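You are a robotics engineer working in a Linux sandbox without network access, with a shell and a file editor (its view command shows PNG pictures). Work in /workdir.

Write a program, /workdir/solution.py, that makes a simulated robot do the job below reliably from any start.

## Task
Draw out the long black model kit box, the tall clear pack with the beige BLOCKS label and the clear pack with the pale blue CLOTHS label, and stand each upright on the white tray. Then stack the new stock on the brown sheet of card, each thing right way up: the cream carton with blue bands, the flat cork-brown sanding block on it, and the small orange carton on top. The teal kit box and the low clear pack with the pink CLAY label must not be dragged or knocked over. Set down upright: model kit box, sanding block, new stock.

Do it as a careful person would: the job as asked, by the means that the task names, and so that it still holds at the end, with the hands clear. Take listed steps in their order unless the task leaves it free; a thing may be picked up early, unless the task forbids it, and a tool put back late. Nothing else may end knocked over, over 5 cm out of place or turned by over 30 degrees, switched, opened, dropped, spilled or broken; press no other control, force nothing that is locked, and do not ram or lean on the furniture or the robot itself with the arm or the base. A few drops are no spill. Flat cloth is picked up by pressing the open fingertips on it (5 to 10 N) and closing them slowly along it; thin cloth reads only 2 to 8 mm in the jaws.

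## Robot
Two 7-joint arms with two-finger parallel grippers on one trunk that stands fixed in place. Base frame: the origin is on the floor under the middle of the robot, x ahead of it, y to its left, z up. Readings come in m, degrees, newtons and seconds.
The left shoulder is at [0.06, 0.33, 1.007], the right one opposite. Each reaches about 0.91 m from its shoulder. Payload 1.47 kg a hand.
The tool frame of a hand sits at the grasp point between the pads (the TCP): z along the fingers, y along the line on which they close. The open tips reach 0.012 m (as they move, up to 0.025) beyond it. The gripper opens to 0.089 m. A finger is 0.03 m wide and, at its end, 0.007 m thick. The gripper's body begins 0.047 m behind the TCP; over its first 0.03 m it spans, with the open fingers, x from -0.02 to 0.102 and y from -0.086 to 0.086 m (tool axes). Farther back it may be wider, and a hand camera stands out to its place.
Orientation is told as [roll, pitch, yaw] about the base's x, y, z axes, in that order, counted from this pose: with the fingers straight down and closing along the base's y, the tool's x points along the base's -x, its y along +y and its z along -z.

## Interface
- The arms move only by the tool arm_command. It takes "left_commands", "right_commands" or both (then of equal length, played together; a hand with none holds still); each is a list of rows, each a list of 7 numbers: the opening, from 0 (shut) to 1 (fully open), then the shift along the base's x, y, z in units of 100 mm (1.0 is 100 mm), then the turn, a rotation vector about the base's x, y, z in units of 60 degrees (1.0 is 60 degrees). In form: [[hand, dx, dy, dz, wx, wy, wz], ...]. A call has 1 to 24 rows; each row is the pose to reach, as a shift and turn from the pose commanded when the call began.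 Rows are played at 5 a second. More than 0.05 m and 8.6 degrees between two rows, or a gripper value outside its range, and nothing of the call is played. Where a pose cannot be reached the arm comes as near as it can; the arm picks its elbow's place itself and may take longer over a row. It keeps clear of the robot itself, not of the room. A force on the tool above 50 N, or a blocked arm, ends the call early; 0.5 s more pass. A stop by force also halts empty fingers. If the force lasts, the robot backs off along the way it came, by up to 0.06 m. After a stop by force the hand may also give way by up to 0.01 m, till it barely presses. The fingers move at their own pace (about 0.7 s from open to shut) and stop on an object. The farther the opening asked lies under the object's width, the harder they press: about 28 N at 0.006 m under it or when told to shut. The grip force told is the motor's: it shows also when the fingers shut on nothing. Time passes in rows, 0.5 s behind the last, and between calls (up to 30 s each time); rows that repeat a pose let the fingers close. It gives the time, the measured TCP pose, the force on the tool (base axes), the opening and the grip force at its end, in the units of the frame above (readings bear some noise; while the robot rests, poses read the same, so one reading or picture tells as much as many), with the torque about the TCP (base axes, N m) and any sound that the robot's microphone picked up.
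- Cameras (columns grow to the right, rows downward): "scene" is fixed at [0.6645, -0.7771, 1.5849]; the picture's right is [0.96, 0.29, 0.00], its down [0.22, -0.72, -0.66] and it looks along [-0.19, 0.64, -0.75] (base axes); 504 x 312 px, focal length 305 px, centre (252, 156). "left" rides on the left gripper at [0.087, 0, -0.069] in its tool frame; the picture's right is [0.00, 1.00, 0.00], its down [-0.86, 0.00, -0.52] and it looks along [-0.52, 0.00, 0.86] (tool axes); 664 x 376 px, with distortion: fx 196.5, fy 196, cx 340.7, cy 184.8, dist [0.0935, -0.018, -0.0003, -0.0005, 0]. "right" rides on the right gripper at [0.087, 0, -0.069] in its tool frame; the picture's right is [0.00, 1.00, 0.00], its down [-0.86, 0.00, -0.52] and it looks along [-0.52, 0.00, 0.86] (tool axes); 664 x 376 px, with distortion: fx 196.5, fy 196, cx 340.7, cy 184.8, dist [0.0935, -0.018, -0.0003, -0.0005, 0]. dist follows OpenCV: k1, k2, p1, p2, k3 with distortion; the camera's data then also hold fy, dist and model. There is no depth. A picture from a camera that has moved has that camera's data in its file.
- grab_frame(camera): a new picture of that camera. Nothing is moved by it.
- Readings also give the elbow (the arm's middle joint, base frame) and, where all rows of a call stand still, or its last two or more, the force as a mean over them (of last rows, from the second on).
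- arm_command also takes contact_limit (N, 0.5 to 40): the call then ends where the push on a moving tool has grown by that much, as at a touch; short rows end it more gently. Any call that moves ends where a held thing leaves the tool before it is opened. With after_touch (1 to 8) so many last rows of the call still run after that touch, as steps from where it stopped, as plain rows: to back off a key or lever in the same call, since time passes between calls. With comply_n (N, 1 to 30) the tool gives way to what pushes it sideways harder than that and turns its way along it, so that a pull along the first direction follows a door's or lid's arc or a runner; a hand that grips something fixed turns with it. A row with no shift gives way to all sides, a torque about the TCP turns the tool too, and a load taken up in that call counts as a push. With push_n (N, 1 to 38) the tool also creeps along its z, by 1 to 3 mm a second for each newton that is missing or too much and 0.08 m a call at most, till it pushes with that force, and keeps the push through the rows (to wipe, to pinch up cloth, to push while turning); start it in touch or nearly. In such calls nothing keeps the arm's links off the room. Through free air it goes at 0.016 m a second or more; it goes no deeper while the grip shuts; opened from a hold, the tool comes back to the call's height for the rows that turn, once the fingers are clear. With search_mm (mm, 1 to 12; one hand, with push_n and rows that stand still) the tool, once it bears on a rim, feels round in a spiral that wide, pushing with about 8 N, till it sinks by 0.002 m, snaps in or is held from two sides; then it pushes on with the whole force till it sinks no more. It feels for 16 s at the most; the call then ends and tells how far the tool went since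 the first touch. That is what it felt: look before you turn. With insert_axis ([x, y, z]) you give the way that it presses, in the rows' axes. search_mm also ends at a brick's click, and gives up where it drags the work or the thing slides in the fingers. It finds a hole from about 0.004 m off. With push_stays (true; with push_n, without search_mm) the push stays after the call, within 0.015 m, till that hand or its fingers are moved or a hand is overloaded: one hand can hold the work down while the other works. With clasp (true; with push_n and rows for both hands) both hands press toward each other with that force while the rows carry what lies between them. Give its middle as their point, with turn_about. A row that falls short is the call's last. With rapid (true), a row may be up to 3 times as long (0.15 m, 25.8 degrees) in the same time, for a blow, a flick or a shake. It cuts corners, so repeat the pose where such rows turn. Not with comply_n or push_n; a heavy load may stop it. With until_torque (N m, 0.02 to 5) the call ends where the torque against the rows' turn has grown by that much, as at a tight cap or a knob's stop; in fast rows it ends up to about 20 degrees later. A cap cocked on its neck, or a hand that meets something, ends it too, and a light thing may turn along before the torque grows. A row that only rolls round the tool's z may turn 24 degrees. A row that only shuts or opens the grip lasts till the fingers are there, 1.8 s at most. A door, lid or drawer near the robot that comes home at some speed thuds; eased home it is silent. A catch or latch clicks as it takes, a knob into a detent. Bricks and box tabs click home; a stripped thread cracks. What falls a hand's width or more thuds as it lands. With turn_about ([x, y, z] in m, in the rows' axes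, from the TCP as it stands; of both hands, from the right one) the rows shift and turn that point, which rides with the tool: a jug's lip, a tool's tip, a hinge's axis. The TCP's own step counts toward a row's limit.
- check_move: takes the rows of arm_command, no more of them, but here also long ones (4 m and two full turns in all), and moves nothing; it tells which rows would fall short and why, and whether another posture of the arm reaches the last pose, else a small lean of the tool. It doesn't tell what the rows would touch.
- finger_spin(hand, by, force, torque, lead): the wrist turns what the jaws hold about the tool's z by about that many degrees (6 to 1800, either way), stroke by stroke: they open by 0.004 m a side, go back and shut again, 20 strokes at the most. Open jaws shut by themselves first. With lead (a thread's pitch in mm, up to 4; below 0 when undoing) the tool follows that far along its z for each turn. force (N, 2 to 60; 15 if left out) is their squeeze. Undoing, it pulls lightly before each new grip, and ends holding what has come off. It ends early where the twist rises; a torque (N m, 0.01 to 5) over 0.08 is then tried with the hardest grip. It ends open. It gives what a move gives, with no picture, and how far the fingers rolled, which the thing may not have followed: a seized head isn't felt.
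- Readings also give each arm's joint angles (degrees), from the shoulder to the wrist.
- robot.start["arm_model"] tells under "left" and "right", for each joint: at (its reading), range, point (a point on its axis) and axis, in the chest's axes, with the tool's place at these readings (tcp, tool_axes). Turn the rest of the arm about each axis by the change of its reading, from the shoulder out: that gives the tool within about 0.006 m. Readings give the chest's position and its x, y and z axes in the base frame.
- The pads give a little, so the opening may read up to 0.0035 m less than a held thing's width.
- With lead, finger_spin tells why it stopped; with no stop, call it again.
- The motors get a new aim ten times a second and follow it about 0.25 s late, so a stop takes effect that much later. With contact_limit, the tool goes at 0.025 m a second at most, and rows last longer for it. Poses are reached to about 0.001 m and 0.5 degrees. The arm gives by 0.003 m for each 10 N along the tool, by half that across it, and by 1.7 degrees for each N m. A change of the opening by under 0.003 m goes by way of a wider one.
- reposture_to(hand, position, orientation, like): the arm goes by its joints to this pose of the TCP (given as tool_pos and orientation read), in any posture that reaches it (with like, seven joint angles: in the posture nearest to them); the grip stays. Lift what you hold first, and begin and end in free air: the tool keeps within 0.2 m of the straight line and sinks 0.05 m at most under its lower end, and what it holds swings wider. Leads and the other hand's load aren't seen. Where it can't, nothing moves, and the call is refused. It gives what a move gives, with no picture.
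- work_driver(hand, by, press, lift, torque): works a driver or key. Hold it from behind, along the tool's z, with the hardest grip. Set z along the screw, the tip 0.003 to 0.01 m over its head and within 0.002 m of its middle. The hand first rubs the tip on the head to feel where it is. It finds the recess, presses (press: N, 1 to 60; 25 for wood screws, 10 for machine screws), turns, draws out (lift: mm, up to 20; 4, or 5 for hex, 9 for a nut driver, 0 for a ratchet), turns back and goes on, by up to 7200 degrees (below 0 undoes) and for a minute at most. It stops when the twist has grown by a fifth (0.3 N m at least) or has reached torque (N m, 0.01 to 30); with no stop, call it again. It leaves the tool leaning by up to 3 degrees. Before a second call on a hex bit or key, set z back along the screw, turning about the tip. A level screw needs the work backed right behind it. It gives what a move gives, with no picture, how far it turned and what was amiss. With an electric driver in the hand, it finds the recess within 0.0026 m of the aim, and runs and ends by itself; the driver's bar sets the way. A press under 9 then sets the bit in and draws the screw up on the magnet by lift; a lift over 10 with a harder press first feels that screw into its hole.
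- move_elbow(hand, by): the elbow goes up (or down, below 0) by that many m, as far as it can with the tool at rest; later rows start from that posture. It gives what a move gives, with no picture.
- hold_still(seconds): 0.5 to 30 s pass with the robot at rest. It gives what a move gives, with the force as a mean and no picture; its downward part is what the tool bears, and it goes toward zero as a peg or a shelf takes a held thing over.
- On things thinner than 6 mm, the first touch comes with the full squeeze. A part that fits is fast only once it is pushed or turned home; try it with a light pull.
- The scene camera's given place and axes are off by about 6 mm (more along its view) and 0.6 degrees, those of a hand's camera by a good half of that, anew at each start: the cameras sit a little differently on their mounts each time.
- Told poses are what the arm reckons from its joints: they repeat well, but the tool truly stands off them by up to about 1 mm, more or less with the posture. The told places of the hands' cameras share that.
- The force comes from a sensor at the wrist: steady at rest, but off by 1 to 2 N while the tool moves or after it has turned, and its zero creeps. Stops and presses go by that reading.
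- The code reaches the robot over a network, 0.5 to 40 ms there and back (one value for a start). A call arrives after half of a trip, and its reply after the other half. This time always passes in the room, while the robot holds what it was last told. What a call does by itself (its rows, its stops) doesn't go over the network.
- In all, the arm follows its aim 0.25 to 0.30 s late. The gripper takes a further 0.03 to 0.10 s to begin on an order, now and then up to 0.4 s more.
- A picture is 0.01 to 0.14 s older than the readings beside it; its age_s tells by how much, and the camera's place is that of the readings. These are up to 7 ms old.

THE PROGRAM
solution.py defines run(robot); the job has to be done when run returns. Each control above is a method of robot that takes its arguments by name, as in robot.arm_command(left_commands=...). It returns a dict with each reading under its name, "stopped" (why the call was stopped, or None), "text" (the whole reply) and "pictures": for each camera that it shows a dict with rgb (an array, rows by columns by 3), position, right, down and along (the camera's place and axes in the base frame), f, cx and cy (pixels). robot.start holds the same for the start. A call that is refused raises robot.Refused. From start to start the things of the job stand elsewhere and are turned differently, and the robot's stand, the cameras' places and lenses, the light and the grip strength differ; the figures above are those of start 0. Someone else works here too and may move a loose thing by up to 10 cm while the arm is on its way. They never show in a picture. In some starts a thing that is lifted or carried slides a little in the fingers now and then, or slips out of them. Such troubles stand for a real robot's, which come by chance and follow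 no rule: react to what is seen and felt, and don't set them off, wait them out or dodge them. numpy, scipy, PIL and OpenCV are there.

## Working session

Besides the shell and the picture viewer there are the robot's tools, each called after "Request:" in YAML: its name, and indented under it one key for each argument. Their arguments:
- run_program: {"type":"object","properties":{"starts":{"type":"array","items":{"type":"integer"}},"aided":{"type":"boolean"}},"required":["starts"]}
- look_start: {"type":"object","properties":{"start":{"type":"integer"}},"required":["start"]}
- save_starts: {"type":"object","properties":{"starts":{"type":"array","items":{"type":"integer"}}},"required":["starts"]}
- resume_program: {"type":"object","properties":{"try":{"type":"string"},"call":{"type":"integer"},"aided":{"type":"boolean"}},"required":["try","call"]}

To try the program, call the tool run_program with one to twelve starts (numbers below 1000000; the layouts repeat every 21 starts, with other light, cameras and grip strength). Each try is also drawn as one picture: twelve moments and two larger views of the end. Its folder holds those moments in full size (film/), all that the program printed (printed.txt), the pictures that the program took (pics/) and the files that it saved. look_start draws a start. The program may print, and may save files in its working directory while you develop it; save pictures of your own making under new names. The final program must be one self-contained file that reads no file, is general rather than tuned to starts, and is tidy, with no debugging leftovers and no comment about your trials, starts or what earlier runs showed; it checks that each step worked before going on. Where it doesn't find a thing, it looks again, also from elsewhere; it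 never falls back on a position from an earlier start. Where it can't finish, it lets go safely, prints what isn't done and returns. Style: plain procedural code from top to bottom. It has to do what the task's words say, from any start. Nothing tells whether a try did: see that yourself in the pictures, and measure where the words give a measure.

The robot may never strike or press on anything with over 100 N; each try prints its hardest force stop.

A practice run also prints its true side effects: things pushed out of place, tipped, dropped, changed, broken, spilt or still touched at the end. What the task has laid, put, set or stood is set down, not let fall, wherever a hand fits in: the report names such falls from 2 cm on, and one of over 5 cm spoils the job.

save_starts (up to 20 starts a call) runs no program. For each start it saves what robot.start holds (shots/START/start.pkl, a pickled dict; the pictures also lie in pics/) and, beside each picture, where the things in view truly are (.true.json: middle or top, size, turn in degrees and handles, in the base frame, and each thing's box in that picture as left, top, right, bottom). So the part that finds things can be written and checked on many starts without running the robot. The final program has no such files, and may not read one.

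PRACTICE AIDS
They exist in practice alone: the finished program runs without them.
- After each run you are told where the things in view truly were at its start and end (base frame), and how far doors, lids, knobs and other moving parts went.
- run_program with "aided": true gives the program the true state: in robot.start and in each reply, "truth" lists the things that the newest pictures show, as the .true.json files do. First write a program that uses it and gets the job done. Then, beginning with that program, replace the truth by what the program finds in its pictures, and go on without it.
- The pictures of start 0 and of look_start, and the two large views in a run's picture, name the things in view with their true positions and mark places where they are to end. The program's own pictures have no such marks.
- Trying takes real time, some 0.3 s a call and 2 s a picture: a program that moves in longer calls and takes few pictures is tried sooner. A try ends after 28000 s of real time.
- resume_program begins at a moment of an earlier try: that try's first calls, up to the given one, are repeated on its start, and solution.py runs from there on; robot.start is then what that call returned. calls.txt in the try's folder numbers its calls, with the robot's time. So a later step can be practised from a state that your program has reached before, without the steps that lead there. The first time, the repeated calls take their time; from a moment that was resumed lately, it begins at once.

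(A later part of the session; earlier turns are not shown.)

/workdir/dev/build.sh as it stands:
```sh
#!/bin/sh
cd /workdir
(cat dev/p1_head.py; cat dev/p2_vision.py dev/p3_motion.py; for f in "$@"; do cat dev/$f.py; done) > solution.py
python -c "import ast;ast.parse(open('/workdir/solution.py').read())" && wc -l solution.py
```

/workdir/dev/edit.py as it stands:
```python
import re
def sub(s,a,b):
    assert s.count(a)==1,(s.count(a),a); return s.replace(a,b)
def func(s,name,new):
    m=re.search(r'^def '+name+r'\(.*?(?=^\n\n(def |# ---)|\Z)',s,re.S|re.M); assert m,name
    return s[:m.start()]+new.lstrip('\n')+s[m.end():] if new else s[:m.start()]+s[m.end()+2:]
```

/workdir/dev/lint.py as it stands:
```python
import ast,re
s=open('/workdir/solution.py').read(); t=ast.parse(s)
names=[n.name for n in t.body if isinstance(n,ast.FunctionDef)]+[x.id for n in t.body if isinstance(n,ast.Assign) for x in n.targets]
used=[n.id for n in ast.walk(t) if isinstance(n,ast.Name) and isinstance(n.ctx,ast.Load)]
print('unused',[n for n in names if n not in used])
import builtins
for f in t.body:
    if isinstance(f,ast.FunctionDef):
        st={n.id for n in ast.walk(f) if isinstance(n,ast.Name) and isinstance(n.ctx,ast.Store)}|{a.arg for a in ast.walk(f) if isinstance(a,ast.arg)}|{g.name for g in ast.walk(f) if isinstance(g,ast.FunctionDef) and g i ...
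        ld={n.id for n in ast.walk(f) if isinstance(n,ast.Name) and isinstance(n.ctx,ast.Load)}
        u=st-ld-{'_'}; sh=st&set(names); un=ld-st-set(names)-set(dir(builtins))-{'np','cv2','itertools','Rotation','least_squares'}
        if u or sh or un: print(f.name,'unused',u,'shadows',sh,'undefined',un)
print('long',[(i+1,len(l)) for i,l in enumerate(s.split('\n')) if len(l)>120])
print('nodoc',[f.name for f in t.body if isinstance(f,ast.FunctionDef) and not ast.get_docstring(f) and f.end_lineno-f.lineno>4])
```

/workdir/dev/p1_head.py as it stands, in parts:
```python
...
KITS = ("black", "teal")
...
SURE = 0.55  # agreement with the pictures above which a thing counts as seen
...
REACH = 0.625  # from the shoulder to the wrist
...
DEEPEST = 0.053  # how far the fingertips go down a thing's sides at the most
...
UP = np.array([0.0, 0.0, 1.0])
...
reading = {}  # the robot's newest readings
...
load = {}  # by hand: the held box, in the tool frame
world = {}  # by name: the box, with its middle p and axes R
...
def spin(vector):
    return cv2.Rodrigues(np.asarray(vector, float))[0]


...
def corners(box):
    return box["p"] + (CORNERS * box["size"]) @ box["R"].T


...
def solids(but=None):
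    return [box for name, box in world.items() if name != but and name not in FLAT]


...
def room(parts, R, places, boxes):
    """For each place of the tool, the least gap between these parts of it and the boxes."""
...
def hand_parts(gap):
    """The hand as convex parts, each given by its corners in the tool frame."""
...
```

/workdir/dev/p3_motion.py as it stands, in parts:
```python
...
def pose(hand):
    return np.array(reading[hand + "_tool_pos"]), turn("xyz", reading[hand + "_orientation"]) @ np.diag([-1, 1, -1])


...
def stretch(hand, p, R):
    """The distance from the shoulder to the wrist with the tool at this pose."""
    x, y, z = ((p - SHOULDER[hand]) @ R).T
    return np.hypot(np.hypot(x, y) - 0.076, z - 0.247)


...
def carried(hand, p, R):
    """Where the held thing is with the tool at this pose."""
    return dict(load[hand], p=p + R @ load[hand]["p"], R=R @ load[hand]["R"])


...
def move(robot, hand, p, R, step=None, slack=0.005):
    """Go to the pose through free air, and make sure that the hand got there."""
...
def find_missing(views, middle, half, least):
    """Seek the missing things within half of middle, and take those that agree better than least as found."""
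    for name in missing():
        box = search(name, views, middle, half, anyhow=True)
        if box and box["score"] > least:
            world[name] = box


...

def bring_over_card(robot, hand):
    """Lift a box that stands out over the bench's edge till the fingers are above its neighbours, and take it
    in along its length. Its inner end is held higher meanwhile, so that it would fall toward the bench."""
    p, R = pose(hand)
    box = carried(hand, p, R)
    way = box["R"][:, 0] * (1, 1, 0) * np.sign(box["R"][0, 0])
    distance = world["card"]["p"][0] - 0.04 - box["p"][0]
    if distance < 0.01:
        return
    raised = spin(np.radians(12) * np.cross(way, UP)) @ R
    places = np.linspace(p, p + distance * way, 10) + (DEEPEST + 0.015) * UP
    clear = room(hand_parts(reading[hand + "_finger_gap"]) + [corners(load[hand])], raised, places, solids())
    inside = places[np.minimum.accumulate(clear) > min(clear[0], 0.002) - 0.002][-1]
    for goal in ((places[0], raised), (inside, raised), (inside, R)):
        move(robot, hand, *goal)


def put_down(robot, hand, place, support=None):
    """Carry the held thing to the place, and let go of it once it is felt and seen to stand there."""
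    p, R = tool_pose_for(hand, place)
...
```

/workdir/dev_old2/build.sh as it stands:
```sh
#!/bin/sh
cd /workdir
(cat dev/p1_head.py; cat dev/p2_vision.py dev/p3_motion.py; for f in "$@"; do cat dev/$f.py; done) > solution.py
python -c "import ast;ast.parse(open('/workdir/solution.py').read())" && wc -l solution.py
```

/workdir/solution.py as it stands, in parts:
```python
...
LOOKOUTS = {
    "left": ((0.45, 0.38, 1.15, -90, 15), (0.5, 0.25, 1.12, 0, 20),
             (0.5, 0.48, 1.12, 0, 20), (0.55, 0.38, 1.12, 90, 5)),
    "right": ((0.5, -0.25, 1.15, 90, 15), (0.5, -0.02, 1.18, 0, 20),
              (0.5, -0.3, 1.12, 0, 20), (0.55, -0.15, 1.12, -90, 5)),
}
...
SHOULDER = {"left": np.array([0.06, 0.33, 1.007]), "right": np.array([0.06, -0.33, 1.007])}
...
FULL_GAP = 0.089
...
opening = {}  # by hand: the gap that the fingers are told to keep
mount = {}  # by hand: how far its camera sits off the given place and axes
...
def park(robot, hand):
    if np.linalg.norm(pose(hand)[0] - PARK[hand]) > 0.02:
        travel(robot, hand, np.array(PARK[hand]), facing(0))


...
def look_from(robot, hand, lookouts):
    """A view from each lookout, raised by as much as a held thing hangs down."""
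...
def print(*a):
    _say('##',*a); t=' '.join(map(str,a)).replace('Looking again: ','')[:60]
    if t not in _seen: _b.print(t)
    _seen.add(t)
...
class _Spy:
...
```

View /workdir/v/rev.png

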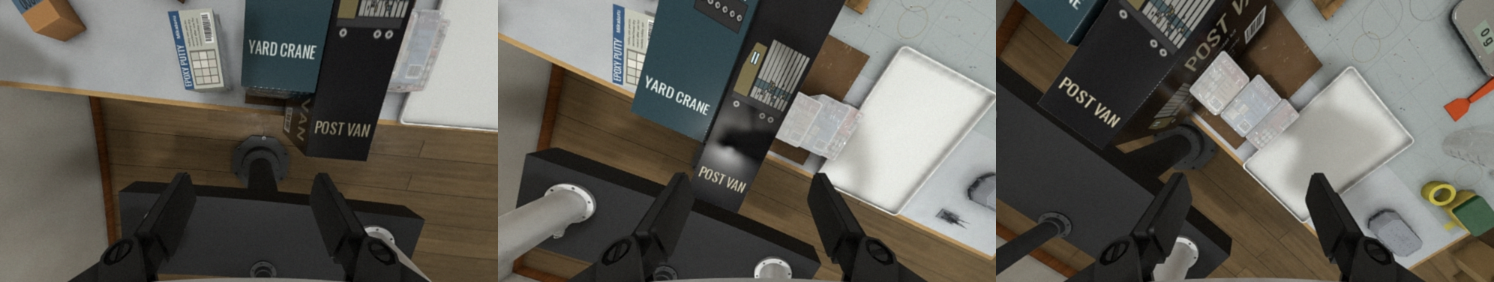

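```bash
cd /workdir && python - <<'E'
exec(open('dev/edit.py').read())
s=open('dev/p3_motion.py').read()
s=func(s,'bring_over_card','''
def bring_over_card(robot, hand):
    """Lift a box that stands out over the bench's edge till the fingers are above its neighbours, and take it
    in along its length, as far as it can still be lifted straight up. Its inner end is held higher meanwhile,
    so that it would fall toward the bench."""
    p, R = pose(hand)
    box = carried(hand, p, R)
    way = box["R"][:, 0] * (1, 1, 0) * np.sign(box["R"][0, 0])
    distance = world["card"]["p"][0] - 0.04 - box["p"][0]
    if distance < 0.01:
        return
    raised = spin(np.radians(12) * np.cross(way, UP)) @ R
    places = np.linspace(p, p + distance * way, 16) + (DEEPEST + 0.015) * UP
    clear = room(hand_parts(reading[hand + "_finger_gap"]) + [corners(load[hand])], raised, places, solids())
    free = (clear > min(clear[0], 0.002) - 0.002) & (stretch(hand, places + 0.1 * UP, R) < REACH + 0.005)
    inside = places[np.cumprod(free[1:]).sum()]
    for goal in ((places[0], raised), (inside, raised), (inside, R)):
        move(robot, hand, *goal)
''')
s=sub(s,'''        if box and box["score"] > least:
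            world[name] = box
''','''        if box and box["score"] > (min(least, SURE) if name in KITS else least):
            world[name] = box
''')
open('dev/p3_motion.py','w').write(s)
E
dev/build.sh && python dev/lint.py
```

```text
1356 solution.py
unused ['run']
work unused set() shadows set() undefined {'trouble'}
run unused set() shadows set() undefined {'trouble'}
long []
nodoc ['look']
```

Request:
run_program:
  starts: [252,253,254,255,256,257,258,259,260,264,266,270]
  aided: false

```text
start 252: the program ran to its end; ended at 401 s after 223 calls; force stops 0; side effects: none; picture: runs/029_start252/film.png
truly, at the start (base frame, m): model kit box middle [0.52, -0.028, 0.892], turned -90.0 degrees; drying tray middle [0.56, -0.361, 0.806], turned 0.0 degrees; sanding block pack middle [0.505, -0.096, 0.859], turned -90.0 degrees; cloth pack middle [0.515, -0.156, 0.844], turned -90.0 degrees; putty box middle [0.465, 0.347, 0.838], turned 14.0 degrees; cardboard sheet middle [0.55, -0.05, 0.802], turned 0.0 degrees; sanding block middle [0.605, 0.182, 0.815], turned 66.0 degrees; sanding sponge pack middle [0.493, 0.492, 0.822], turned -123.0 degrees; model kit box middle [0.58, 0.055, 0.894], turned -90.0 degrees; clay pack middle [0.52, -0.215, 0.823], turned 0.0 degrees; cockpit print middle [0.79, -0.08, 0.918], turned -90.0 degrees; loaded build plate middle [0.79, -0.05, 0.856], turned -90.0 degrees; turret print middle [0.79, -0.018, 0.921], turned -90.0 degrees
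truly, at the end (base frame, m): model kit box middle [0.561, -0.426, 0.892], turned -90.0 degrees; drying tray middle [0.56, -0.361, 0.806], turned 0.0 degrees; sanding block pack middle [0.631, -0.291, 0.859], turned -90.0 degrees; cloth pack middle [0.49, -0.292, 0.844], turned -90.0 degrees; putty box middle [0.515, -0.09, 0.842], turned 0.0 degrees; cardboard sheet middle [0.55, -0.05, 0.802], turned 0.0 degrees; sanding block middle [0.516, -0.09, 0.895], turned 0.0 degrees; sanding sponge pack middle [0.514, -0.09, 0.932], turned -90.0 degrees; model kit box middle [0.58, 0.055, 0.894], turned -90.0 degrees; clay pack middle [0.52, -0.215, 0.823], turned 0.0 degrees; support raft middle [0.45, -0.6, 0.812], turned -90.0 degrees; printed hull middle [0.55, -0.65, 0.815], turned -90.0 degrees
truly, parts that move: curing chamber door turns from 0 (shut) to 115 (open) degrees: 0 at the start, 0 to 0 on the way, 0 at the end
Looking again: the sanding block slipped out of the fingers
Looking again: the sanding block slipped out of the fingers
Looking again: the sanding block slipped out of the fingers
Looking again: the orange carton slipped out of the fingers
The job is done.

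start 253: the program ran to its end; ended at 291 s after 153 calls; force stops 0; side effects: none; picture: runs/029_start253/film.png
truly, at the start (base frame, m): model kit box middle [0.52, 0.022, 0.892], turned -90.0 degrees; drying tray middle [0.56, -0.311, 0.806], turned 0.0 degrees; sanding block pack middle [0.484, -0.08, 0.859], turned 71.0 degrees; cloth pack middle [0.612, -0.083, 0.844], turned 0.0 degrees; putty box middle [0.545, 0.29, 0.838], turned -89.0 degrees; cardboard sheet middle [0.55, 0.0, 0.802], turned 0.0 degrees; sanding block middle [0.643, 0.267, 0.815], turned -88.0 degrees; sanding sponge pack middle [0.506, 0.495, 0.822], turned 168.0 degrees; model kit box middle [0.58, 0.105, 0.894], turned -90.0 degrees; clay pack middle [0.52, -0.166, 0.823], turned 0.0 degrees; cockpit print middle [0.79, -0.03, 0.918], turned -90.0 degrees; loaded build plate middle [0.79, 0.0, 0.856], turned -90.0 degrees; support raft middle [0.45, -0.55, 0.812], turned -90.0 degrees; turret print middle [0.79, 0.032, 0.921], turned -90.0 degrees
truly, at the end (base frame, m): model kit box middle [0.559, -0.375, 0.892], turned -90.0 degrees; drying tray middle [0.56, -0.311, 0.806], turned 0.0 degrees; sanding block pack middle [0.63, -0.24, 0.859], turned 91.0 degrees; cloth pack middle [0.49, -0.262, 0.844], turned 1.0 degrees; putty box middle [0.506, -0.038, 0.842], turned 0.0 degrees; cardboard sheet middle [0.55, 0.0, 0.802], turned 0.0 degrees; sanding block middle [0.506, -0.039, 0.895], turned 0.0 degrees; sanding sponge pack middle [0.506, -0.038, 0.932], turned 90.0 degrees; model kit box middle [0.58, 0.105, 0.894], turned -90.0 degrees; clay pack middle [0.52, -0.166, 0.823], turned 0.0 degrees; support raft middle [0.45, -0.55, 0.812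], turned -90.0 degrees; printed hull middle [0.55, -0.6, 0.815], turned -90.0 degrees
truly, parts that move: curing chamber door turns from 0 (shut) to 115 (open) degrees: 0 at the start, 0 to 0 on the way, 0 at the end
The job is done.

start 254: the program ran to its end; ended at 305 s after 168 calls; force stops 0; side effects: none; picture: runs/029_start254/film.png
truly, at the start (base frame, m): model kit box middle [0.47, -0.028, 0.892], turned -90.0 degrees; drying tray middle [0.51, -0.361, 0.806], turned 0.0 degrees; sanding block pack middle [0.455, -0.096, 0.859], turned -90.0 degrees; cloth pack middle [0.465, -0.156, 0.844], turned -90.0 degrees; putty box middle [0.532, 0.433, 0.838], turned -67.0 degrees; cardboard sheet middle [0.5, -0.05, 0.802], turned 0.0 degrees; sanding block middle [0.544, 0.175, 0.815], turned 8.0 degrees; sanding sponge pack middle [0.42, 0.235, 0.822], turned 29.0 degrees; model kit box middle [0.53, 0.055, 0.894], turned -90.0 degrees; clay pack middle [0.47, -0.215, 0.823], turned 0.0 degrees; cockpit print middle [0.74, -0.08, 0.918], turned -90.0 degrees; loaded build plate middle [0.74, -0.05, 0.856], turned -90.0 degrees; turret print middle [0.74, -0.018, 0.921], turned -90.0 degrees; support raft middle [0.4, -0.6, 0.812], turned -90.0 degrees
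truly, at the end (base frame, m): model kit box middle [0.511, -0.424, 0.892], turned -90.0 degrees; drying tray middle [0.51, -0.361, 0.806], turned 0.0 degrees; sanding block pack middle [0.581, -0.29, 0.859], turned -90.0 degrees; cloth pack middle [0.441, -0.289, 0.844], turned -90.0 degrees; putty box middle [0.463, -0.091, 0.842], turned 0.0 degrees; cardboard sheet middle [0.5, -0.05, 0.802], turned 0.0 degrees; sanding block middle [0.465, -0.091, 0.895], turned 0.0 degrees; sanding sponge pack middle [0.464, -0.091, 0.932], turned 90.0 degrees; model kit box middle [0.53, 0.055, 0.894], turned -90.0 degrees; clay pack middle [0.47, -0.215, 0.823], turned 0.0 degrees; support raft middle [0.4, -0.6, 0.812], turned -90.0 degrees; printed hull middle [0.5, -0.65, 0.815], turned -90.0 degrees; printed cockpit middle [0.67, 0.42, 0.812], turned -90.0 degrees; printed collar middle [0.67, 0.51, 0.813], turned -50.0 degrees
truly, parts that move: curing chamber door turns from 0 (shut) to 115 (open) degrees: 0 at the start, 0 to 0 on the way, 0 at the end
The job is done.

start 255: the program ran to its end; ended at 321 s after 170 calls; force stops 0; side effects: none; picture: runs/029_start255/film.png
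truly, at the start (base frame, m): model kit box middle [0.52, 0.022, 0.892], turned -90.0 degrees; drying tray middle [0.56, -0.311, 0.806], turned 0.0 degrees; sanding block pack middle [0.505, -0.046, 0.859], turned -90.0 degrees; cloth pack middle [0.515, -0.106, 0.844], turned -90.0 degrees; putty box middle [0.572, 0.265, 0.838], turned -22.0 degrees; cardboard sheet middle [0.55, 0.0, 0.802], turned 0.0 degrees; sanding block middle [0.627, 0.402, 0.815], turned 80.0 degrees; sanding sponge pack middle [0.441, 0.385, 0.822], turned 34.0 degrees; model kit box middle [0.58, 0.105, 0.894], turned -90.0 degrees; clay pack middle [0.52, -0.165, 0.823], turned 0.0 degrees; printed cockpit middle [0.77, 0.21, 0.814], turned -70.0 degrees; turret print middle [0.79, 0.032, 0.921], turned -90.0 degrees; steel parts tray middle [0.77, 0.25, 0.81], turned -88.0 degrees; printed turret middle [0.77, 0.29, 0.817], turned -70.0 degrees; loaded build plate middle [0.79, 0.0, 0.856], turned -90.0 degrees; cockpit print middle [0.79, -0.03, 0.918], turned -90.0 degrees
truly, at the end (base frame, m): model kit box middle [0.56, -0.372, 0.892], turned -90.0 degrees; drying tray middle [0.56, -0.311, 0.806], turned 0.0 degrees; sanding block pack middle [0.63, -0.239, 0.859], turned -90.0 degrees; cloth pack middle [0.491, -0.237, 0.844], turned -90.0 degrees; putty box middle [0.519, -0.037, 0.842], turned 0.0 degrees; cardboard sheet middle [0.55, 0.0, 0.802], turned 0.0 degrees; sanding block middle [0.516, -0.037, 0.895], turned 0.0 degrees; sanding sponge pack middle [0.519, -0.037, 0.932], turned 90.0 degrees; model kit box middle [0.58, 0.105, 0.894], turned -90.0 degrees; clay pack middle [0.52, -0.165, 0.823], turned 0.0 degrees; support raft middle [0.45, -0.55, 0.812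], turned -90.0 degrees; printed hull middle [0.55, -0.6, 0.815], turned -90.0 degrees
truly, parts that move: curing chamber door turns from 0 (shut) to 115 (open) degrees: 0 at the start, 0 to 0 on the way, 0 at the end
Looking again: the cream carton slipped out of the fingers
The job is done.

start 256: the program ran to its end; ended at 300 s after 153 calls; force stops 0; side effects: none; picture: runs/029_start256/film.png
truly, at the start (base frame, m): model kit box middle [0.47, 0.022, 0.892], turned -90.0 degrees; drying tray middle [0.51, -0.311, 0.806], turned 0.0 degrees; sanding block pack middle [0.455, -0.046, 0.859], turned -90.0 degrees; cloth pack middle [0.577, -0.08, 0.844], turned -84.0 degrees; putty box middle [0.54, 0.23, 0.838], turned 161.0 degrees; cardboard sheet middle [0.5, 0.0, 0.802], turned 0.0 degrees; sanding block middle [0.557, 0.406, 0.815], turned 49.0 degrees; sanding sponge pack middle [0.483, 0.572, 0.822], turned 176.0 degrees; model kit box middle [0.53, 0.105, 0.894], turned -90.0 degrees; clay pack middle [0.47, -0.164, 0.823], turned 1.0 degrees; cockpit print middle [0.74, -0.03, 0.918], turned -90.0 degrees; turret print middle [0.74, 0.032, 0.921], turned -90.0 degrees; loaded build plate middle [0.74, 0.0, 0.856], turned -90.0 degrees
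truly, at the end (base frame, m): model kit box middle [0.509, -0.372, 0.892], turned -89.0 degrees; drying tray middle [0.51, -0.311, 0.806], turned 0.0 degrees; sanding block pack middle [0.579, -0.238, 0.859], turned -90.0 degrees; cloth pack middle [0.44, -0.261, 0.844], turned 1.0 degrees; putty box middle [0.466, -0.039, 0.842], turned -180.0 degrees; cardboard sheet middle [0.5, 0.0, 0.802], turned 0.0 degrees; sanding block middle [0.467, -0.039, 0.895], turned 0.0 degrees; sanding sponge pack middle [0.466, -0.038, 0.932], turned 90.0 degrees; model kit box middle [0.53, 0.106, 0.894], turned -90.0 degrees; clay pack middle [0.47, -0.164, 0.823], turned 1.0 degrees; support raft middle [0.4, -0.55, 0.812], turned -90.0 degrees; printed hull middle [0.5, -0.6, 0.815], turned -90.0 degrees; printed cockpit middle [0.67, 0.47, 0.812], turned -90.0 degrees; masking tape middle [0.64, -0.575, 0.809], turned -90.0 degrees
truly, parts that move: curing chamber door turns from 0 (shut) to 115 (open) degrees: 0 at the start, 0 to 0 on the way, 0 at the end
The job is done.

start 257: the program ran to its end; ended at 284 s after 152 calls; force stops 0; side effects: none; picture: runs/029_start257/film.png
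truly, at the start (base frame, m): model kit box middle [0.47, -0.028, 0.892], turned -90.0 degrees; drying tray middle [0.51, -0.361, 0.806], turned 0.0 degrees; sanding block pack middle [0.455, -0.096, 0.859], turned -90.0 degrees; cloth pack middle [0.465, -0.156, 0.844], turned -90.0 degrees; putty box middle [0.463, 0.446, 0.838], turned 45.0 degrees; cardboard sheet middle [0.5, -0.05, 0.802], turned 0.0 degrees; sanding block middle [0.576, 0.336, 0.815], turned 1.0 degrees; sanding sponge pack middle [0.465, 0.218, 0.822], turned 11.0 degrees; model kit box middle [0.53, 0.055, 0.894], turned -90.0 degrees; clay pack middle [0.47, -0.215, 0.823], turned 0.0 degrees; printed cockpit middle [0.72, 0.16, 0.814], turned -70.0 degrees; printed turret middle [0.72, 0.24, 0.817], turned -70.0 degrees; turret print middle [0.74, -0.018, 0.921], turned -90.0 degrees; steel parts tray middle [0.72, 0.2, 0.81], turned -88.0 degrees; loaded build plate middle [0.74, -0.05, 0.856], turned -90.0 degrees; cockpit print middle [0.74, -0.08, 0.918], turned -90.0 degrees
truly, at the end (base frame, m): model kit box middle [0.51, -0.425, 0.892], turned -90.0 degrees; drying tray middle [0.51, -0.361, 0.806], turned 0.0 degrees; sanding block pack middle [0.581, -0.291, 0.859], turned -90.0 degrees; cloth pack middle [0.44, -0.29, 0.844], turned -90.0 degrees; putty box middle [0.464, -0.09, 0.842], turned 0.0 degrees; cardboard sheet middle [0.5, -0.05, 0.802], turned 0.0 degrees; sanding block middle [0.464, -0.089, 0.895], turned 0.0 degrees; sanding sponge pack middle [0.466, -0.09, 0.932], turned 90.0 degrees; model kit box middle [0.53, 0.055, 0.894], turned -90.0 degrees; clay pack middle [0.47, -0.215, 0.823], turned 0.0 degrees; support raft middle [0.4, -0.6, 0.812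], turned -90.0 degrees; printed hull middle [0.5, -0.65, 0.815], turned -90.0 degrees; printed cockpit middle [0.67, 0.42, 0.812], turned -90.0 degrees; printed collar middle [0.67, 0.51, 0.813], turned -50.0 degrees
truly, parts that move: curing chamber door turns from 0 (shut) to 115 (open) degrees: 0 at the start, 0 to 0 on the way, 0 at the end; kitchen scale tare button slides from 0 (shut) to 2 (open) mm: -0 at the start, -0 to -0 on the way, -0 at the end
The job is done.

start 258: the program ran to its end; ended at 333 s after 182 calls; force stops 0; side effects: none; picture: runs/029_start258/film.png
truly, at the start (base frame, m): model kit box middle [0.52, 0.072, 0.892], turned -90.0 degrees; drying tray middle [0.56, -0.261, 0.806], turned 0.0 degrees; sanding block pack middle [0.505, 0.004, 0.859], turned -90.0 degrees; cloth pack middle [0.515, -0.056, 0.844], turned -90.0 degrees; putty box middle [0.617, 0.262, 0.838], turned 169.0 degrees; cardboard sheet middle [0.55, 0.05, 0.802], turned 0.0 degrees; sanding block middle [0.617, 0.432, 0.815], turned 35.0 degrees; sanding sponge pack middle [0.578, 0.572, 0.822], turned -98.0 degrees; model kit box middle [0.58, 0.155, 0.894], turned -90.0 degrees; clay pack middle [0.52, -0.115, 0.823], turned 0.0 degrees
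truly, at the end (base frame, m): model kit box middle [0.559, -0.323, 0.892], turned -90.0 degrees; drying tray middle [0.56, -0.261, 0.806], turned 0.0 degrees; sanding block pack middle [0.63, -0.191, 0.859], turned -90.0 degrees; cloth pack middle [0.489, -0.189, 0.844], turned -90.0 degrees; putty box middle [0.515, 0.013, 0.842], turned -180.0 degrees; cardboard sheet middle [0.55, 0.05, 0.802], turned 0.0 degrees; sanding block middle [0.516, 0.013, 0.895], turned 0.0 degrees; sanding sponge pack middle [0.517, 0.013, 0.932], turned -90.0 degrees; model kit box middle [0.58, 0.155, 0.894], turned -90.0 degrees; clay pack middle [0.52, -0.115, 0.823], turned 0.0 degrees; support raft middle [0.45, -0.5, 0.812], turned -90.0 degrees; printed hull middle [0.55, -0.55, 0.815], turned -90.0 degrees
truly, parts that move: curing chamber door turns from 0 (shut) to 115 (open) degrees: 0 at the start, 0 to 0 on the way, 0 at the end; kitchen scale tare button slides from 0 (shut) to 2 (open) mm: -0 at the start, -0 to -0 on the way, -0 at the end
The job is done.

start 259: the program ran to its end; ended at 290 s after 156 calls; force stops 0; side effects: none; picture: runs/029_start259/film.png
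truly, at the start (base frame, m): model kit box middle [0.57, -0.028, 0.892], turned -90.0 degrees; drying tray middle [0.61, -0.361, 0.806], turned 0.0 degrees; sanding block pack middle [0.692, -0.155, 0.859], turned -134.0 degrees; cloth pack middle [0.565, -0.156, 0.844], turned -90.0 degrees; putty box middle [0.48, 0.214, 0.838], turned 87.0 degrees; cardboard sheet middle [0.6, -0.05, 0.802], turned 0.0 degrees; sanding block middle [0.618, 0.207, 0.815], turned 167.0 degrees; sanding sponge pack middle [0.564, 0.465, 0.822], turned 70.0 degrees; model kit box middle [0.63, 0.055, 0.894], turned -90.0 degrees; clay pack middle [0.57, -0.216, 0.823], turned 0.0 degrees; cockpit print middle [0.84, -0.08, 0.918], turned -90.0 degrees
truly, at the end (base frame, m): model kit box middle [0.609, -0.425, 0.892], turned -90.0 degrees; drying tray middle [0.61, -0.361, 0.806], turned 0.0 degrees; sanding block pack middle [0.68, -0.292, 0.859], turned -90.0 degrees; cloth pack middle [0.54, -0.289, 0.844], turned -90.0 degrees; putty box middle [0.568, -0.09, 0.842], turned 0.0 degrees; cardboard sheet middle [0.6, -0.05, 0.802], turned 0.0 degrees; sanding block middle [0.566, -0.09, 0.895], turned -180.0 degrees; sanding sponge pack middle [0.566, -0.09, 0.932], turned 90.0 degrees; model kit box middle [0.63, 0.055, 0.894], turned -90.0 degrees; clay pack middle [0.57, -0.216, 0.823], turned 0.0 degrees; support raft middle [0.5, -0.6, 0.812], turned -90.0 degrees; printed hull middle [0.6, -0.65, 0.815], turned -90.0 degrees
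truly, parts that move: curing chamber door turns from 0 (shut) to 115 (open) degrees: 0 at the start, 0 to 0 on the way, 0 at the end
The job is done.

start 260: the program ran to its end; ended at 286 s after 152 calls; force stops 0; side effects: none; picture: runs/029_start260/film.png
truly, at the start (base frame, m): model kit box middle [0.47, -0.028, 0.892], turned -90.0 degrees; drying tray middle [0.51, -0.361, 0.806], turned 0.0 degrees; sanding block pack middle [0.455, -0.096, 0.859], turned -90.0 degrees; cloth pack middle [0.465, -0.156, 0.844], turned -90.0 degrees; putty box middle [0.377, 0.21, 0.838], turned -95.0 degrees; cardboard sheet middle [0.5, -0.05, 0.802], turned 0.0 degrees; sanding block middle [0.554, 0.189, 0.815], turned -10.0 degrees; sanding sponge pack middle [0.432, 0.406, 0.822], turned 25.0 degrees; model kit box middle [0.53, 0.055, 0.894], turned -90.0 degrees; clay pack middle [0.47, -0.215, 0.823], turned 0.0 degrees; cockpit print middle [0.74, -0.08, 0.918], turned -90.0 degrees; turret print middle [0.74, -0.018, 0.921], turned -90.0 degrees; loaded build plate middle [0.74, -0.05, 0.856], turned -90.0 degrees
truly, at the end (base frame, m): model kit box middle [0.51, -0.422, 0.892], turned -90.0 degrees; drying tray middle [0.511, -0.361, 0.806], turned 0.0 degrees; sanding block pack middle [0.58, -0.287, 0.859], turned -90.0 degrees; cloth pack middle [0.441, -0.287, 0.844], turned -90.0 degrees; putty box middle [0.466, -0.088, 0.842], turned 180.0 degrees; cardboard sheet middle [0.5, -0.05, 0.802], turned 0.0 degrees; sanding block middle [0.468, -0.087, 0.895], turned 0.0 degrees; sanding sponge pack middle [0.468, -0.087, 0.932], turned 90.0 degrees; model kit box middle [0.53, 0.056, 0.894], turned -90.0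 degrees; clay pack middle [0.47, -0.215, 0.823], turned 0.0 degrees; support raft middle [0.4, -0.6, 0.812], turned -90.0 degrees; printed hull middle [0.5, -0.65, 0.815], turned -90.0 degrees; printed cockpit middle [0.67, 0.42, 0.812], turned -90.0 degrees; printed collar middle [0.67, 0.51, 0.813], turned -50.0 degrees
truly, parts that move: curing chamber door turns from 0 (shut) to 115 (open) degrees: 0 at the start, 0 to 0 on the way, 0 at the end
The job is done.

start 264: the program ran to its end; ended at 413 s after 225 calls; force stops 0; side effects: none; picture: runs/029_start264/film.png
truly, at the start (base frame, m): model kit box middle [0.52, 0.022, 0.892], turned -90.0 degrees; drying tray middle [0.56, -0.311, 0.806], turned 0.0 degrees; sanding block pack middle [0.505, -0.046, 0.859], turned -90.0 degrees; cloth pack middle [0.515, -0.106, 0.844], turned -90.0 degrees; putty box middle [0.492, 0.284, 0.838], turned 175.0 degrees; cardboard sheet middle [0.55, 0.0, 0.802], turned 0.0 degrees; sanding block middle [0.624, 0.375, 0.815], turned 125.0 degrees; sanding sponge pack middle [0.504, 0.447, 0.822], turned 37.0 degrees; model kit box middle [0.58, 0.105, 0.894], turned -90.0 degrees; clay pack middle [0.52, -0.165, 0.823], turned 0.0 degrees
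truly, at the end (base frame, m): model kit box middle [0.558, -0.374, 0.892], turned -90.0 degrees; drying tray middle [0.56, -0.311, 0.806], turned 0.0 degrees; sanding block pack middle [0.629, -0.239, 0.859], turned -90.0 degrees; cloth pack middle [0.492, -0.264, 0.844], turned 0.0 degrees; putty box middle [0.516, -0.037, 0.842], turned 180.0 degrees; cardboard sheet middle [0.55, 0.0, 0.802], turned 0.0 degrees; sanding block middle [0.518, -0.037, 0.895], turned 180.0 degrees; sanding sponge pack middle [0.517, -0.037, 0.932], turned 90.0 degrees; model kit box middle [0.58, 0.105, 0.894], turned -90.0 degrees; clay pack middle [0.52, -0.166, 0.823], turned 0.0 degrees; support raft middle [0.45, -0.55, 0.812], turned -90.0 degrees; printed hull middle [0.55, -0.6, 0.815], turned -90.0 degrees
truly, parts that move: curing chamber door turns from 0 (shut) to 115 (open) degrees: 0 at the start, 0 to 0 on the way, 0 at the end; kitchen scale tare button slides from 0 (shut) to 2 (open) mm: -0 at the start, -0 to -0 on the way, -0 at the end
Looking again: the CLOTHS pack slipped out of the fingers
Looking again: the CLOTHS pack slipped out of the fingers
Looking again: the cream carton is not where it was
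The job is done.

start 266: the program ran to its end; ended at 623 s after 868 calls; force stops 0; side effects: none; picture: runs/029_start266/film.png
truly, at the start (base frame, m): model kit box middle [0.57, 0.072, 0.892], turned -90.0 degrees; drying tray middle [0.61, -0.261, 0.806], turned 0.0 degrees; sanding block pack middle [0.555, 0.004, 0.859], turned -90.0 degrees; cloth pack middle [0.565, -0.056, 0.844], turned -90.0 degrees; putty box middle [0.525, 0.511, 0.838], turned -11.0 degrees; cardboard sheet middle [0.6, 0.05, 0.802], turned 0.0 degrees; sanding block middle [0.67, 0.256, 0.815], turned -5.0 degrees; sanding sponge pack middle [0.664, 0.627, 0.822], turned -113.0 degrees; model kit box middle [0.63, 0.155, 0.894], turned -90.0 degrees; clay pack middle [0.57, -0.115, 0.823], turned 0.0 degrees
truly, at the end (base frame, m): model kit box middle [0.57, 0.072, 0.892], turned -90.0 degrees; drying tray middle [0.61, -0.261, 0.806], turned 0.0 degrees; sanding block pack middle [0.555, 0.004, 0.859], turned -90.0 degrees; cloth pack middle [0.565, -0.056, 0.844], turned -90.0 degrees; putty box middle [0.525, 0.511, 0.838], turned -11.0 degrees; cardboard sheet middle [0.6, 0.05, 0.802], turned 0.0 degrees; sanding block middle [0.67, 0.256, 0.815], turned -5.0 degrees; sanding sponge pack middle [0.664, 0.627, 0.822], turned -113.0 degrees; model kit box middle [0.63, 0.155, 0.894], turned -90.0 degrees; clay pack middle [0.57, -0.115, 0.823], turned 0.0 degrees; support raft middle [0.5, -0.5, 0.812], turned -90.0 degrees; printed hull middle [0.6, -0.55, 0.815], turned -90.0 degrees
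g again: the left hand fell short of its goal
Looking again: the left hand fell short of its goal
Looking again: the left hand fell short of its goal
Looking again: the left hand fell short of its goal
Looking again: the left hand fell short of its goal
Looking again: the left hand fell short of its goal
Looking again: the left hand fell short of its goal
Looking again: the left hand fell short of its goal
Looking again: the left hand fell short of its goal
Looking again: the left hand fell short of its goal
Looking again: the left hand fell short of its goal
Looking again: the left hand fell short of its goal
Looking again: the left hand fell short of its goal
Looking again: the left hand fell short of its goal
Looking again: the left hand fell short of its goal
Looking again: the left hand fell short of its goal
Looking again: the left hand fell short of its goal
Looking again: the left hand fell short of its goal
Looking again: the left hand fell short of its goal
Looking again: the left hand fell short of its goal
Looking again: the left hand fell short of its goal
Looking again: the left hand fell short of its goal
Looking again: the left hand fell short of its goal
Looking again: the left hand fell short of its goal
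Looking again: the left hand fell short of its goal
Looking again: the left hand fell short of its goal
Looking again: the left hand fell short of its goal
Looking again: the left hand fell short of its goal
Looking again: the left hand fell short of its goal
Looking again: the left hand fell short of its goal
Looking again: the left hand fell short of its goal
Looking again: the left hand fell short of its goal
Looking again: the left hand fell short of its goal
Looking again: the left hand fell short of its goal
Looking again: the left hand fell short of its goal
Looking again: the left hand fell short of its goal
Looking again: the left hand fell short of its goal
Looking again: the left hand fell short of its goal
Looking again: the left hand fell short of its goal
Looking again: the left hand fell short of its goal
Looking again: the left hand fell short of its goal
Looking again: the left hand fell short of its goal
Looking again: the left hand fell short of its goal
While clearing the hands: the left hand fell short of its goal
Not done: the black kit box on the tray; the BLOCKS pack on the tray; the CLOTHS pack on the tray; the cream carton on the card; the sanding block on the cream carton; the orange carton on the sanding block

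start 270: the program ran to its end; ended at 283 s after 152 calls; force stops 0; side effects: none; picture: runs/029_start270/film.png
truly, at the start (base frame, m): model kit box middle [0.57, 0.022, 0.892], turned -90.0 degrees; drying tray middle [0.61, -0.311, 0.806], turned 0.0 degrees; sanding block pack middle [0.555, -0.046, 0.859], turned -90.0 degrees; cloth pack middle [0.565, -0.106, 0.844], turned -90.0 degrees; putty box middle [0.487, 0.254, 0.838], turned -9.0 degrees; cardboard sheet middle [0.6, 0.0, 0.802], turned 0.0 degrees; sanding block middle [0.672, 0.379, 0.815], turned 21.0 degrees; sanding sponge pack middle [0.486, 0.401, 0.822], turned -29.0 degrees; model kit box middle [0.63, 0.105, 0.894], turned -90.0 degrees; clay pack middle [0.57, -0.165, 0.823], turned 0.0 degrees
truly, at the end (base frame, m): model kit box middle [0.61, -0.374, 0.892], turned -90.0 degrees; drying tray middle [0.61, -0.311, 0.806], turned 0.0 degrees; sanding block pack middle [0.679, -0.239, 0.859], turned -90.0 degrees; cloth pack middle [0.54, -0.238, 0.844], turned -90.0 degrees; putty box middle [0.564, -0.039, 0.842], turned 0.0 degrees; cardboard sheet middle [0.6, 0.0, 0.802], turned 0.0 degrees; sanding block middle [0.564, -0.039, 0.895], turned 0.0 degrees; sanding sponge pack middle [0.565, -0.04, 0.932], turned -90.0 degrees; model kit box middle [0.63, 0.105, 0.894], turned -90.0 degrees; clay pack middle [0.57, -0.165, 0.823], turned 0.0 degrees; support raft middle [0.5, -0.55, 0.812], turned -90.0 degrees; printed hull middle [0.6, -0.6, 0.815], turned -90.0 degrees
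truly, parts that move: curing chamber door turns from 0 (shut) to 115 (open) degrees: 0 at the start, 0 to 0 on the way, 0 at the end
The job is done.
```

View /workdir/runs/029_start266/film.png

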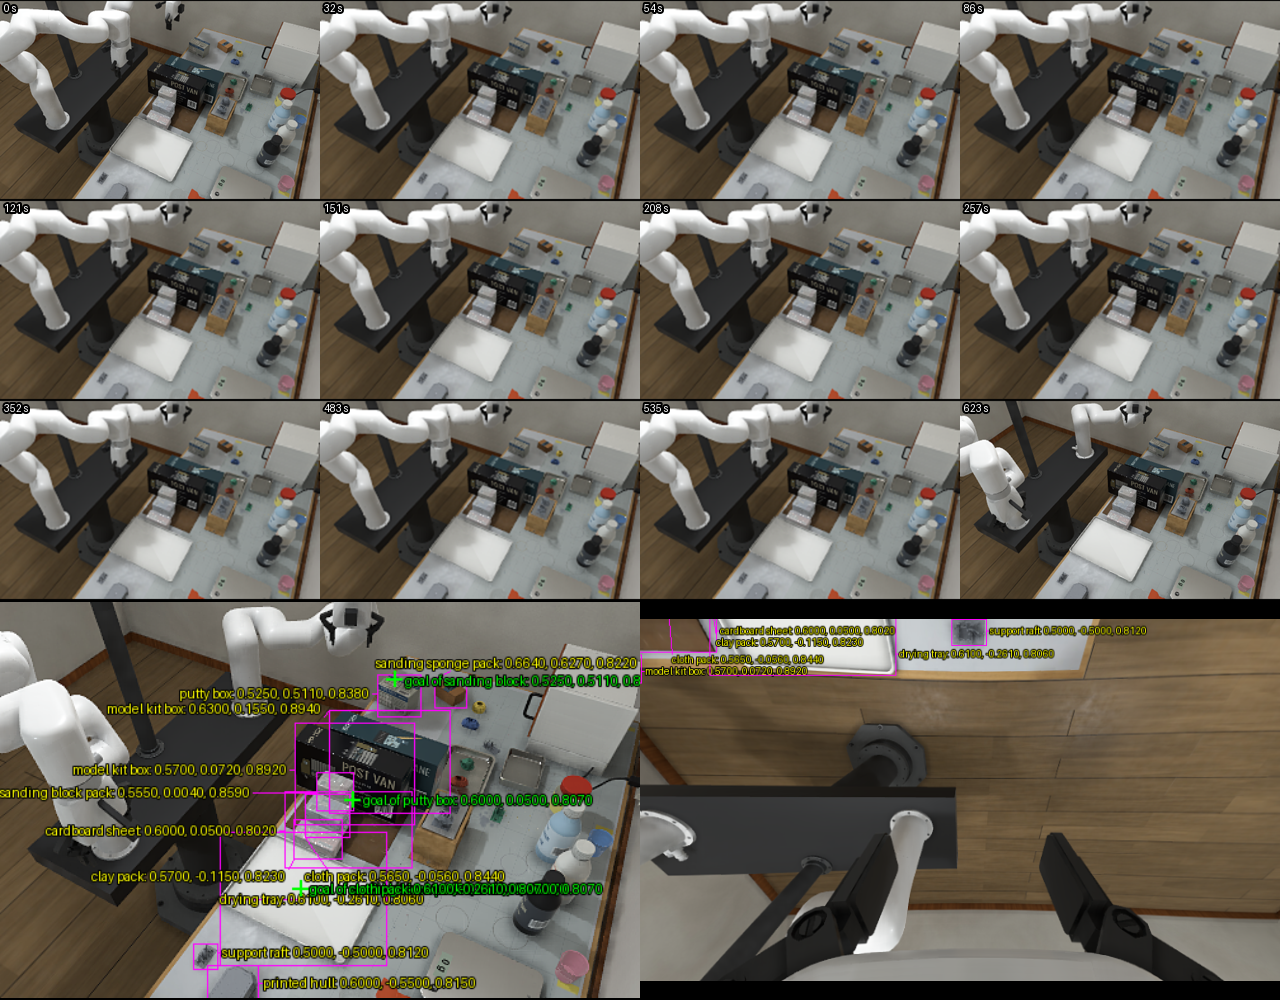

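```bash
cd /workdir && mkdir -p dev_old5 && cp dev/p*.py solution.py dev_old5/ && cat > dev/x_joints.py <<'E'

_old=_Spy.__getattr__
def _ga(s,m):
    f=_old(s,m)
    def g(**k):
        r=f(**k)
        if m!='grab_frame':
            h=k.get('hand') or ('left' if 'left_commands' in k else 'right')
            _b.print(s.n,m[:4],h[0],r[h+'_tool_pos'],r[h+'_orientation'],np.round(r[h+'_joint angles']).astype(int).tolist(),r[h+'_elbow'][2],*[(a[:200],str(v)[:200]) for a,v in r.items() if not a.startswith(('left_','right_','chest')) and a not in('text','t','truth','pictures') and v])
        return r
    return g
_Spy.__getattr__=_ga
def _run(robot):
    reading.update(robot.start)
    for hand in SHOULDER:
        opening[hand], mount[hand] = FULL_GAP, np.zeros(6)
        _b.print(hand,reading[hand+'_tool_pos'],reading[hand+'_orientation'],reading[hand+'_joint angles'])
    try: look_from(robot,'left',LOOKOUTS['left']); park(robot,'left')
    except RuntimeError as e: _b.print(e)
E
dev/build.sh spy x_joints
```

```text
1454 solution.py
```

Request:
run_program:
  starts: [266]
  aided: true

```text
start 266: the program ran to its end; ended at 11 s after 12 calls; force stops 0; side effects: none; picture: runs/030_start266/film.png
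truly, at the start (base frame, m): model kit box middle [0.57, 0.072, 0.892], turned -90.0 degrees; drying tray middle [0.61, -0.261, 0.806], turned 0.0 degrees; sanding block pack middle [0.555, 0.004, 0.859], turned -90.0 degrees; cloth pack middle [0.565, -0.056, 0.844], turned -90.0 degrees; putty box middle [0.525, 0.511, 0.838], turned -11.0 degrees; cardboard sheet middle [0.6, 0.05, 0.802], turned 0.0 degrees; sanding block middle [0.67, 0.256, 0.815], turned -5.0 degrees; sanding sponge pack middle [0.664, 0.627, 0.822], turned -113.0 degrees; model kit box middle [0.63, 0.155, 0.894], turned -90.0 degrees; clay pack middle [0.57, -0.115, 0.823], turned 0.0 degrees
truly, at the end (base frame, m): model kit box middle [0.57, 0.072, 0.892], turned -90.0 degrees; drying tray middle [0.61, -0.261, 0.806], turned 0.0 degrees; sanding block pack middle [0.555, 0.004, 0.859], turned -90.0 degrees; cloth pack middle [0.565, -0.056, 0.844], turned -90.0 degrees; putty box middle [0.525, 0.511, 0.838], turned -11.0 degrees; cardboard sheet middle [0.6, 0.05, 0.802], turned 0.0 degrees; sanding block middle [0.67, 0.256, 0.815], turned -5.0 degrees; sanding sponge pack middle [0.664, 0.627, 0.822], turned -113.0 degrees; model kit box middle [0.63, 0.155, 0.894], turned -90.0 degrees; clay pack middle [0.57, -0.115, 0.823], turned 0.0 degrees
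 m and 7.0 degrees)") ("left joints allow a turn about the tool's z of", '[0.0, -360.0]')
4 arm_ l [0.4213, 0.3497, 1.0963] [0.0, 3.6, -67.7] [138, -94, -26, 105, -69, 156, -175] 1.031 ('left hand out of reach, approached as far as the arm can', "row 1 (row 1: the arm would meet the robot's body; short by 0.002 m and 7.0 degrees)") ("left joints allow a turn about the tool's z of", '[0.0, -360.0]')
5 arm_ l [0.4213, 0.3497, 1.0963] [0.0, 3.6, -67.7] [138, -94, -26, 105, -69, 156, -175] 1.031 ('left hand out of reach, approached as far as the arm can', "row 1 (row 1: the arm would meet the robot's body; short by 0.002 m and 7.0 degrees)") ("left joints allow a turn about the tool's z of", '[0.0, -360.0]')
6 arm_ l [0.4213, 0.3497, 1.0963] [0.0, 3.6, -67.7] [138, -94, -26, 105, -69, 156, -175] 1.031 ('left hand out of reach, approached as far as the arm can', "row 1 (row 1: the arm would meet the robot's body; short by 0.002 m and 7.0 degrees)") ("left joints allow a turn about the tool's z of", '[0.0, -360.0]')
7 arm_ l [0.4213, 0.3497, 1.0963] [0.0, 3.6, -67.7] [138, -94, -26, 105, -69, 156, -175] 1.031 ('left hand out of reach, approached as far as the arm can', "row 1 (row 1: the arm would meet the robot's body; short by 0.002 m and 7.0 degrees)") ("left joints allow a turn about the tool's z of", '[0.0, -360.0]')
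8 arm_ l [0.4213, 0.3497, 1.0963] [0.0, 3.6, -67.7] [138, -94, -26, 105, -69, 156, -175] 1.031 ('left hand out of reach, approached as far as the arm can', "row 1 (row 1: the arm would meet the robot's body; short by 0.002 m and 7.0 degrees)") ("left joints allow a turn about the tool's z of", '[0.0, -360.0]')
9 move l [0.4213, 0.3497, 1.0963] [0.0, 3.6, -67.7] [138, -94, -26, 105, -69, 156, -175] 1.031 ('left hand out of reach, approached as far as the arm can', 'row 1')
11 arm_ l [0.4213, 0.3497, 1.0963] [0.0, 3.6, -67.7] [138, -94, -26, 105, -69, 156, -175] 1.031 ('left hand out of reach, approached as far as the arm can', "row 1 (row 1: the arm would meet the robot's body; short by 0.007 m and 6.0 degrees)") ("left joints allow a turn about the tool's z of", '[0.0, -360.0]')
12 arm_ l [0.4213, 0.3497, 1.0963] [0.0, 3.6, -67.7] [138, -94, -26, 105, -69, 156, -175] 1.031 ('left hand out of reach, approached as far as the arm can', "row 1 (row 1: the arm would meet the robot's body; short by 0.007 m and 6.0 degrees)") ("left joints allow a turn about the tool's z of", '[0.0, -360.0]')
the left hand fell short of its goal
EV | calls 12 real 17
```

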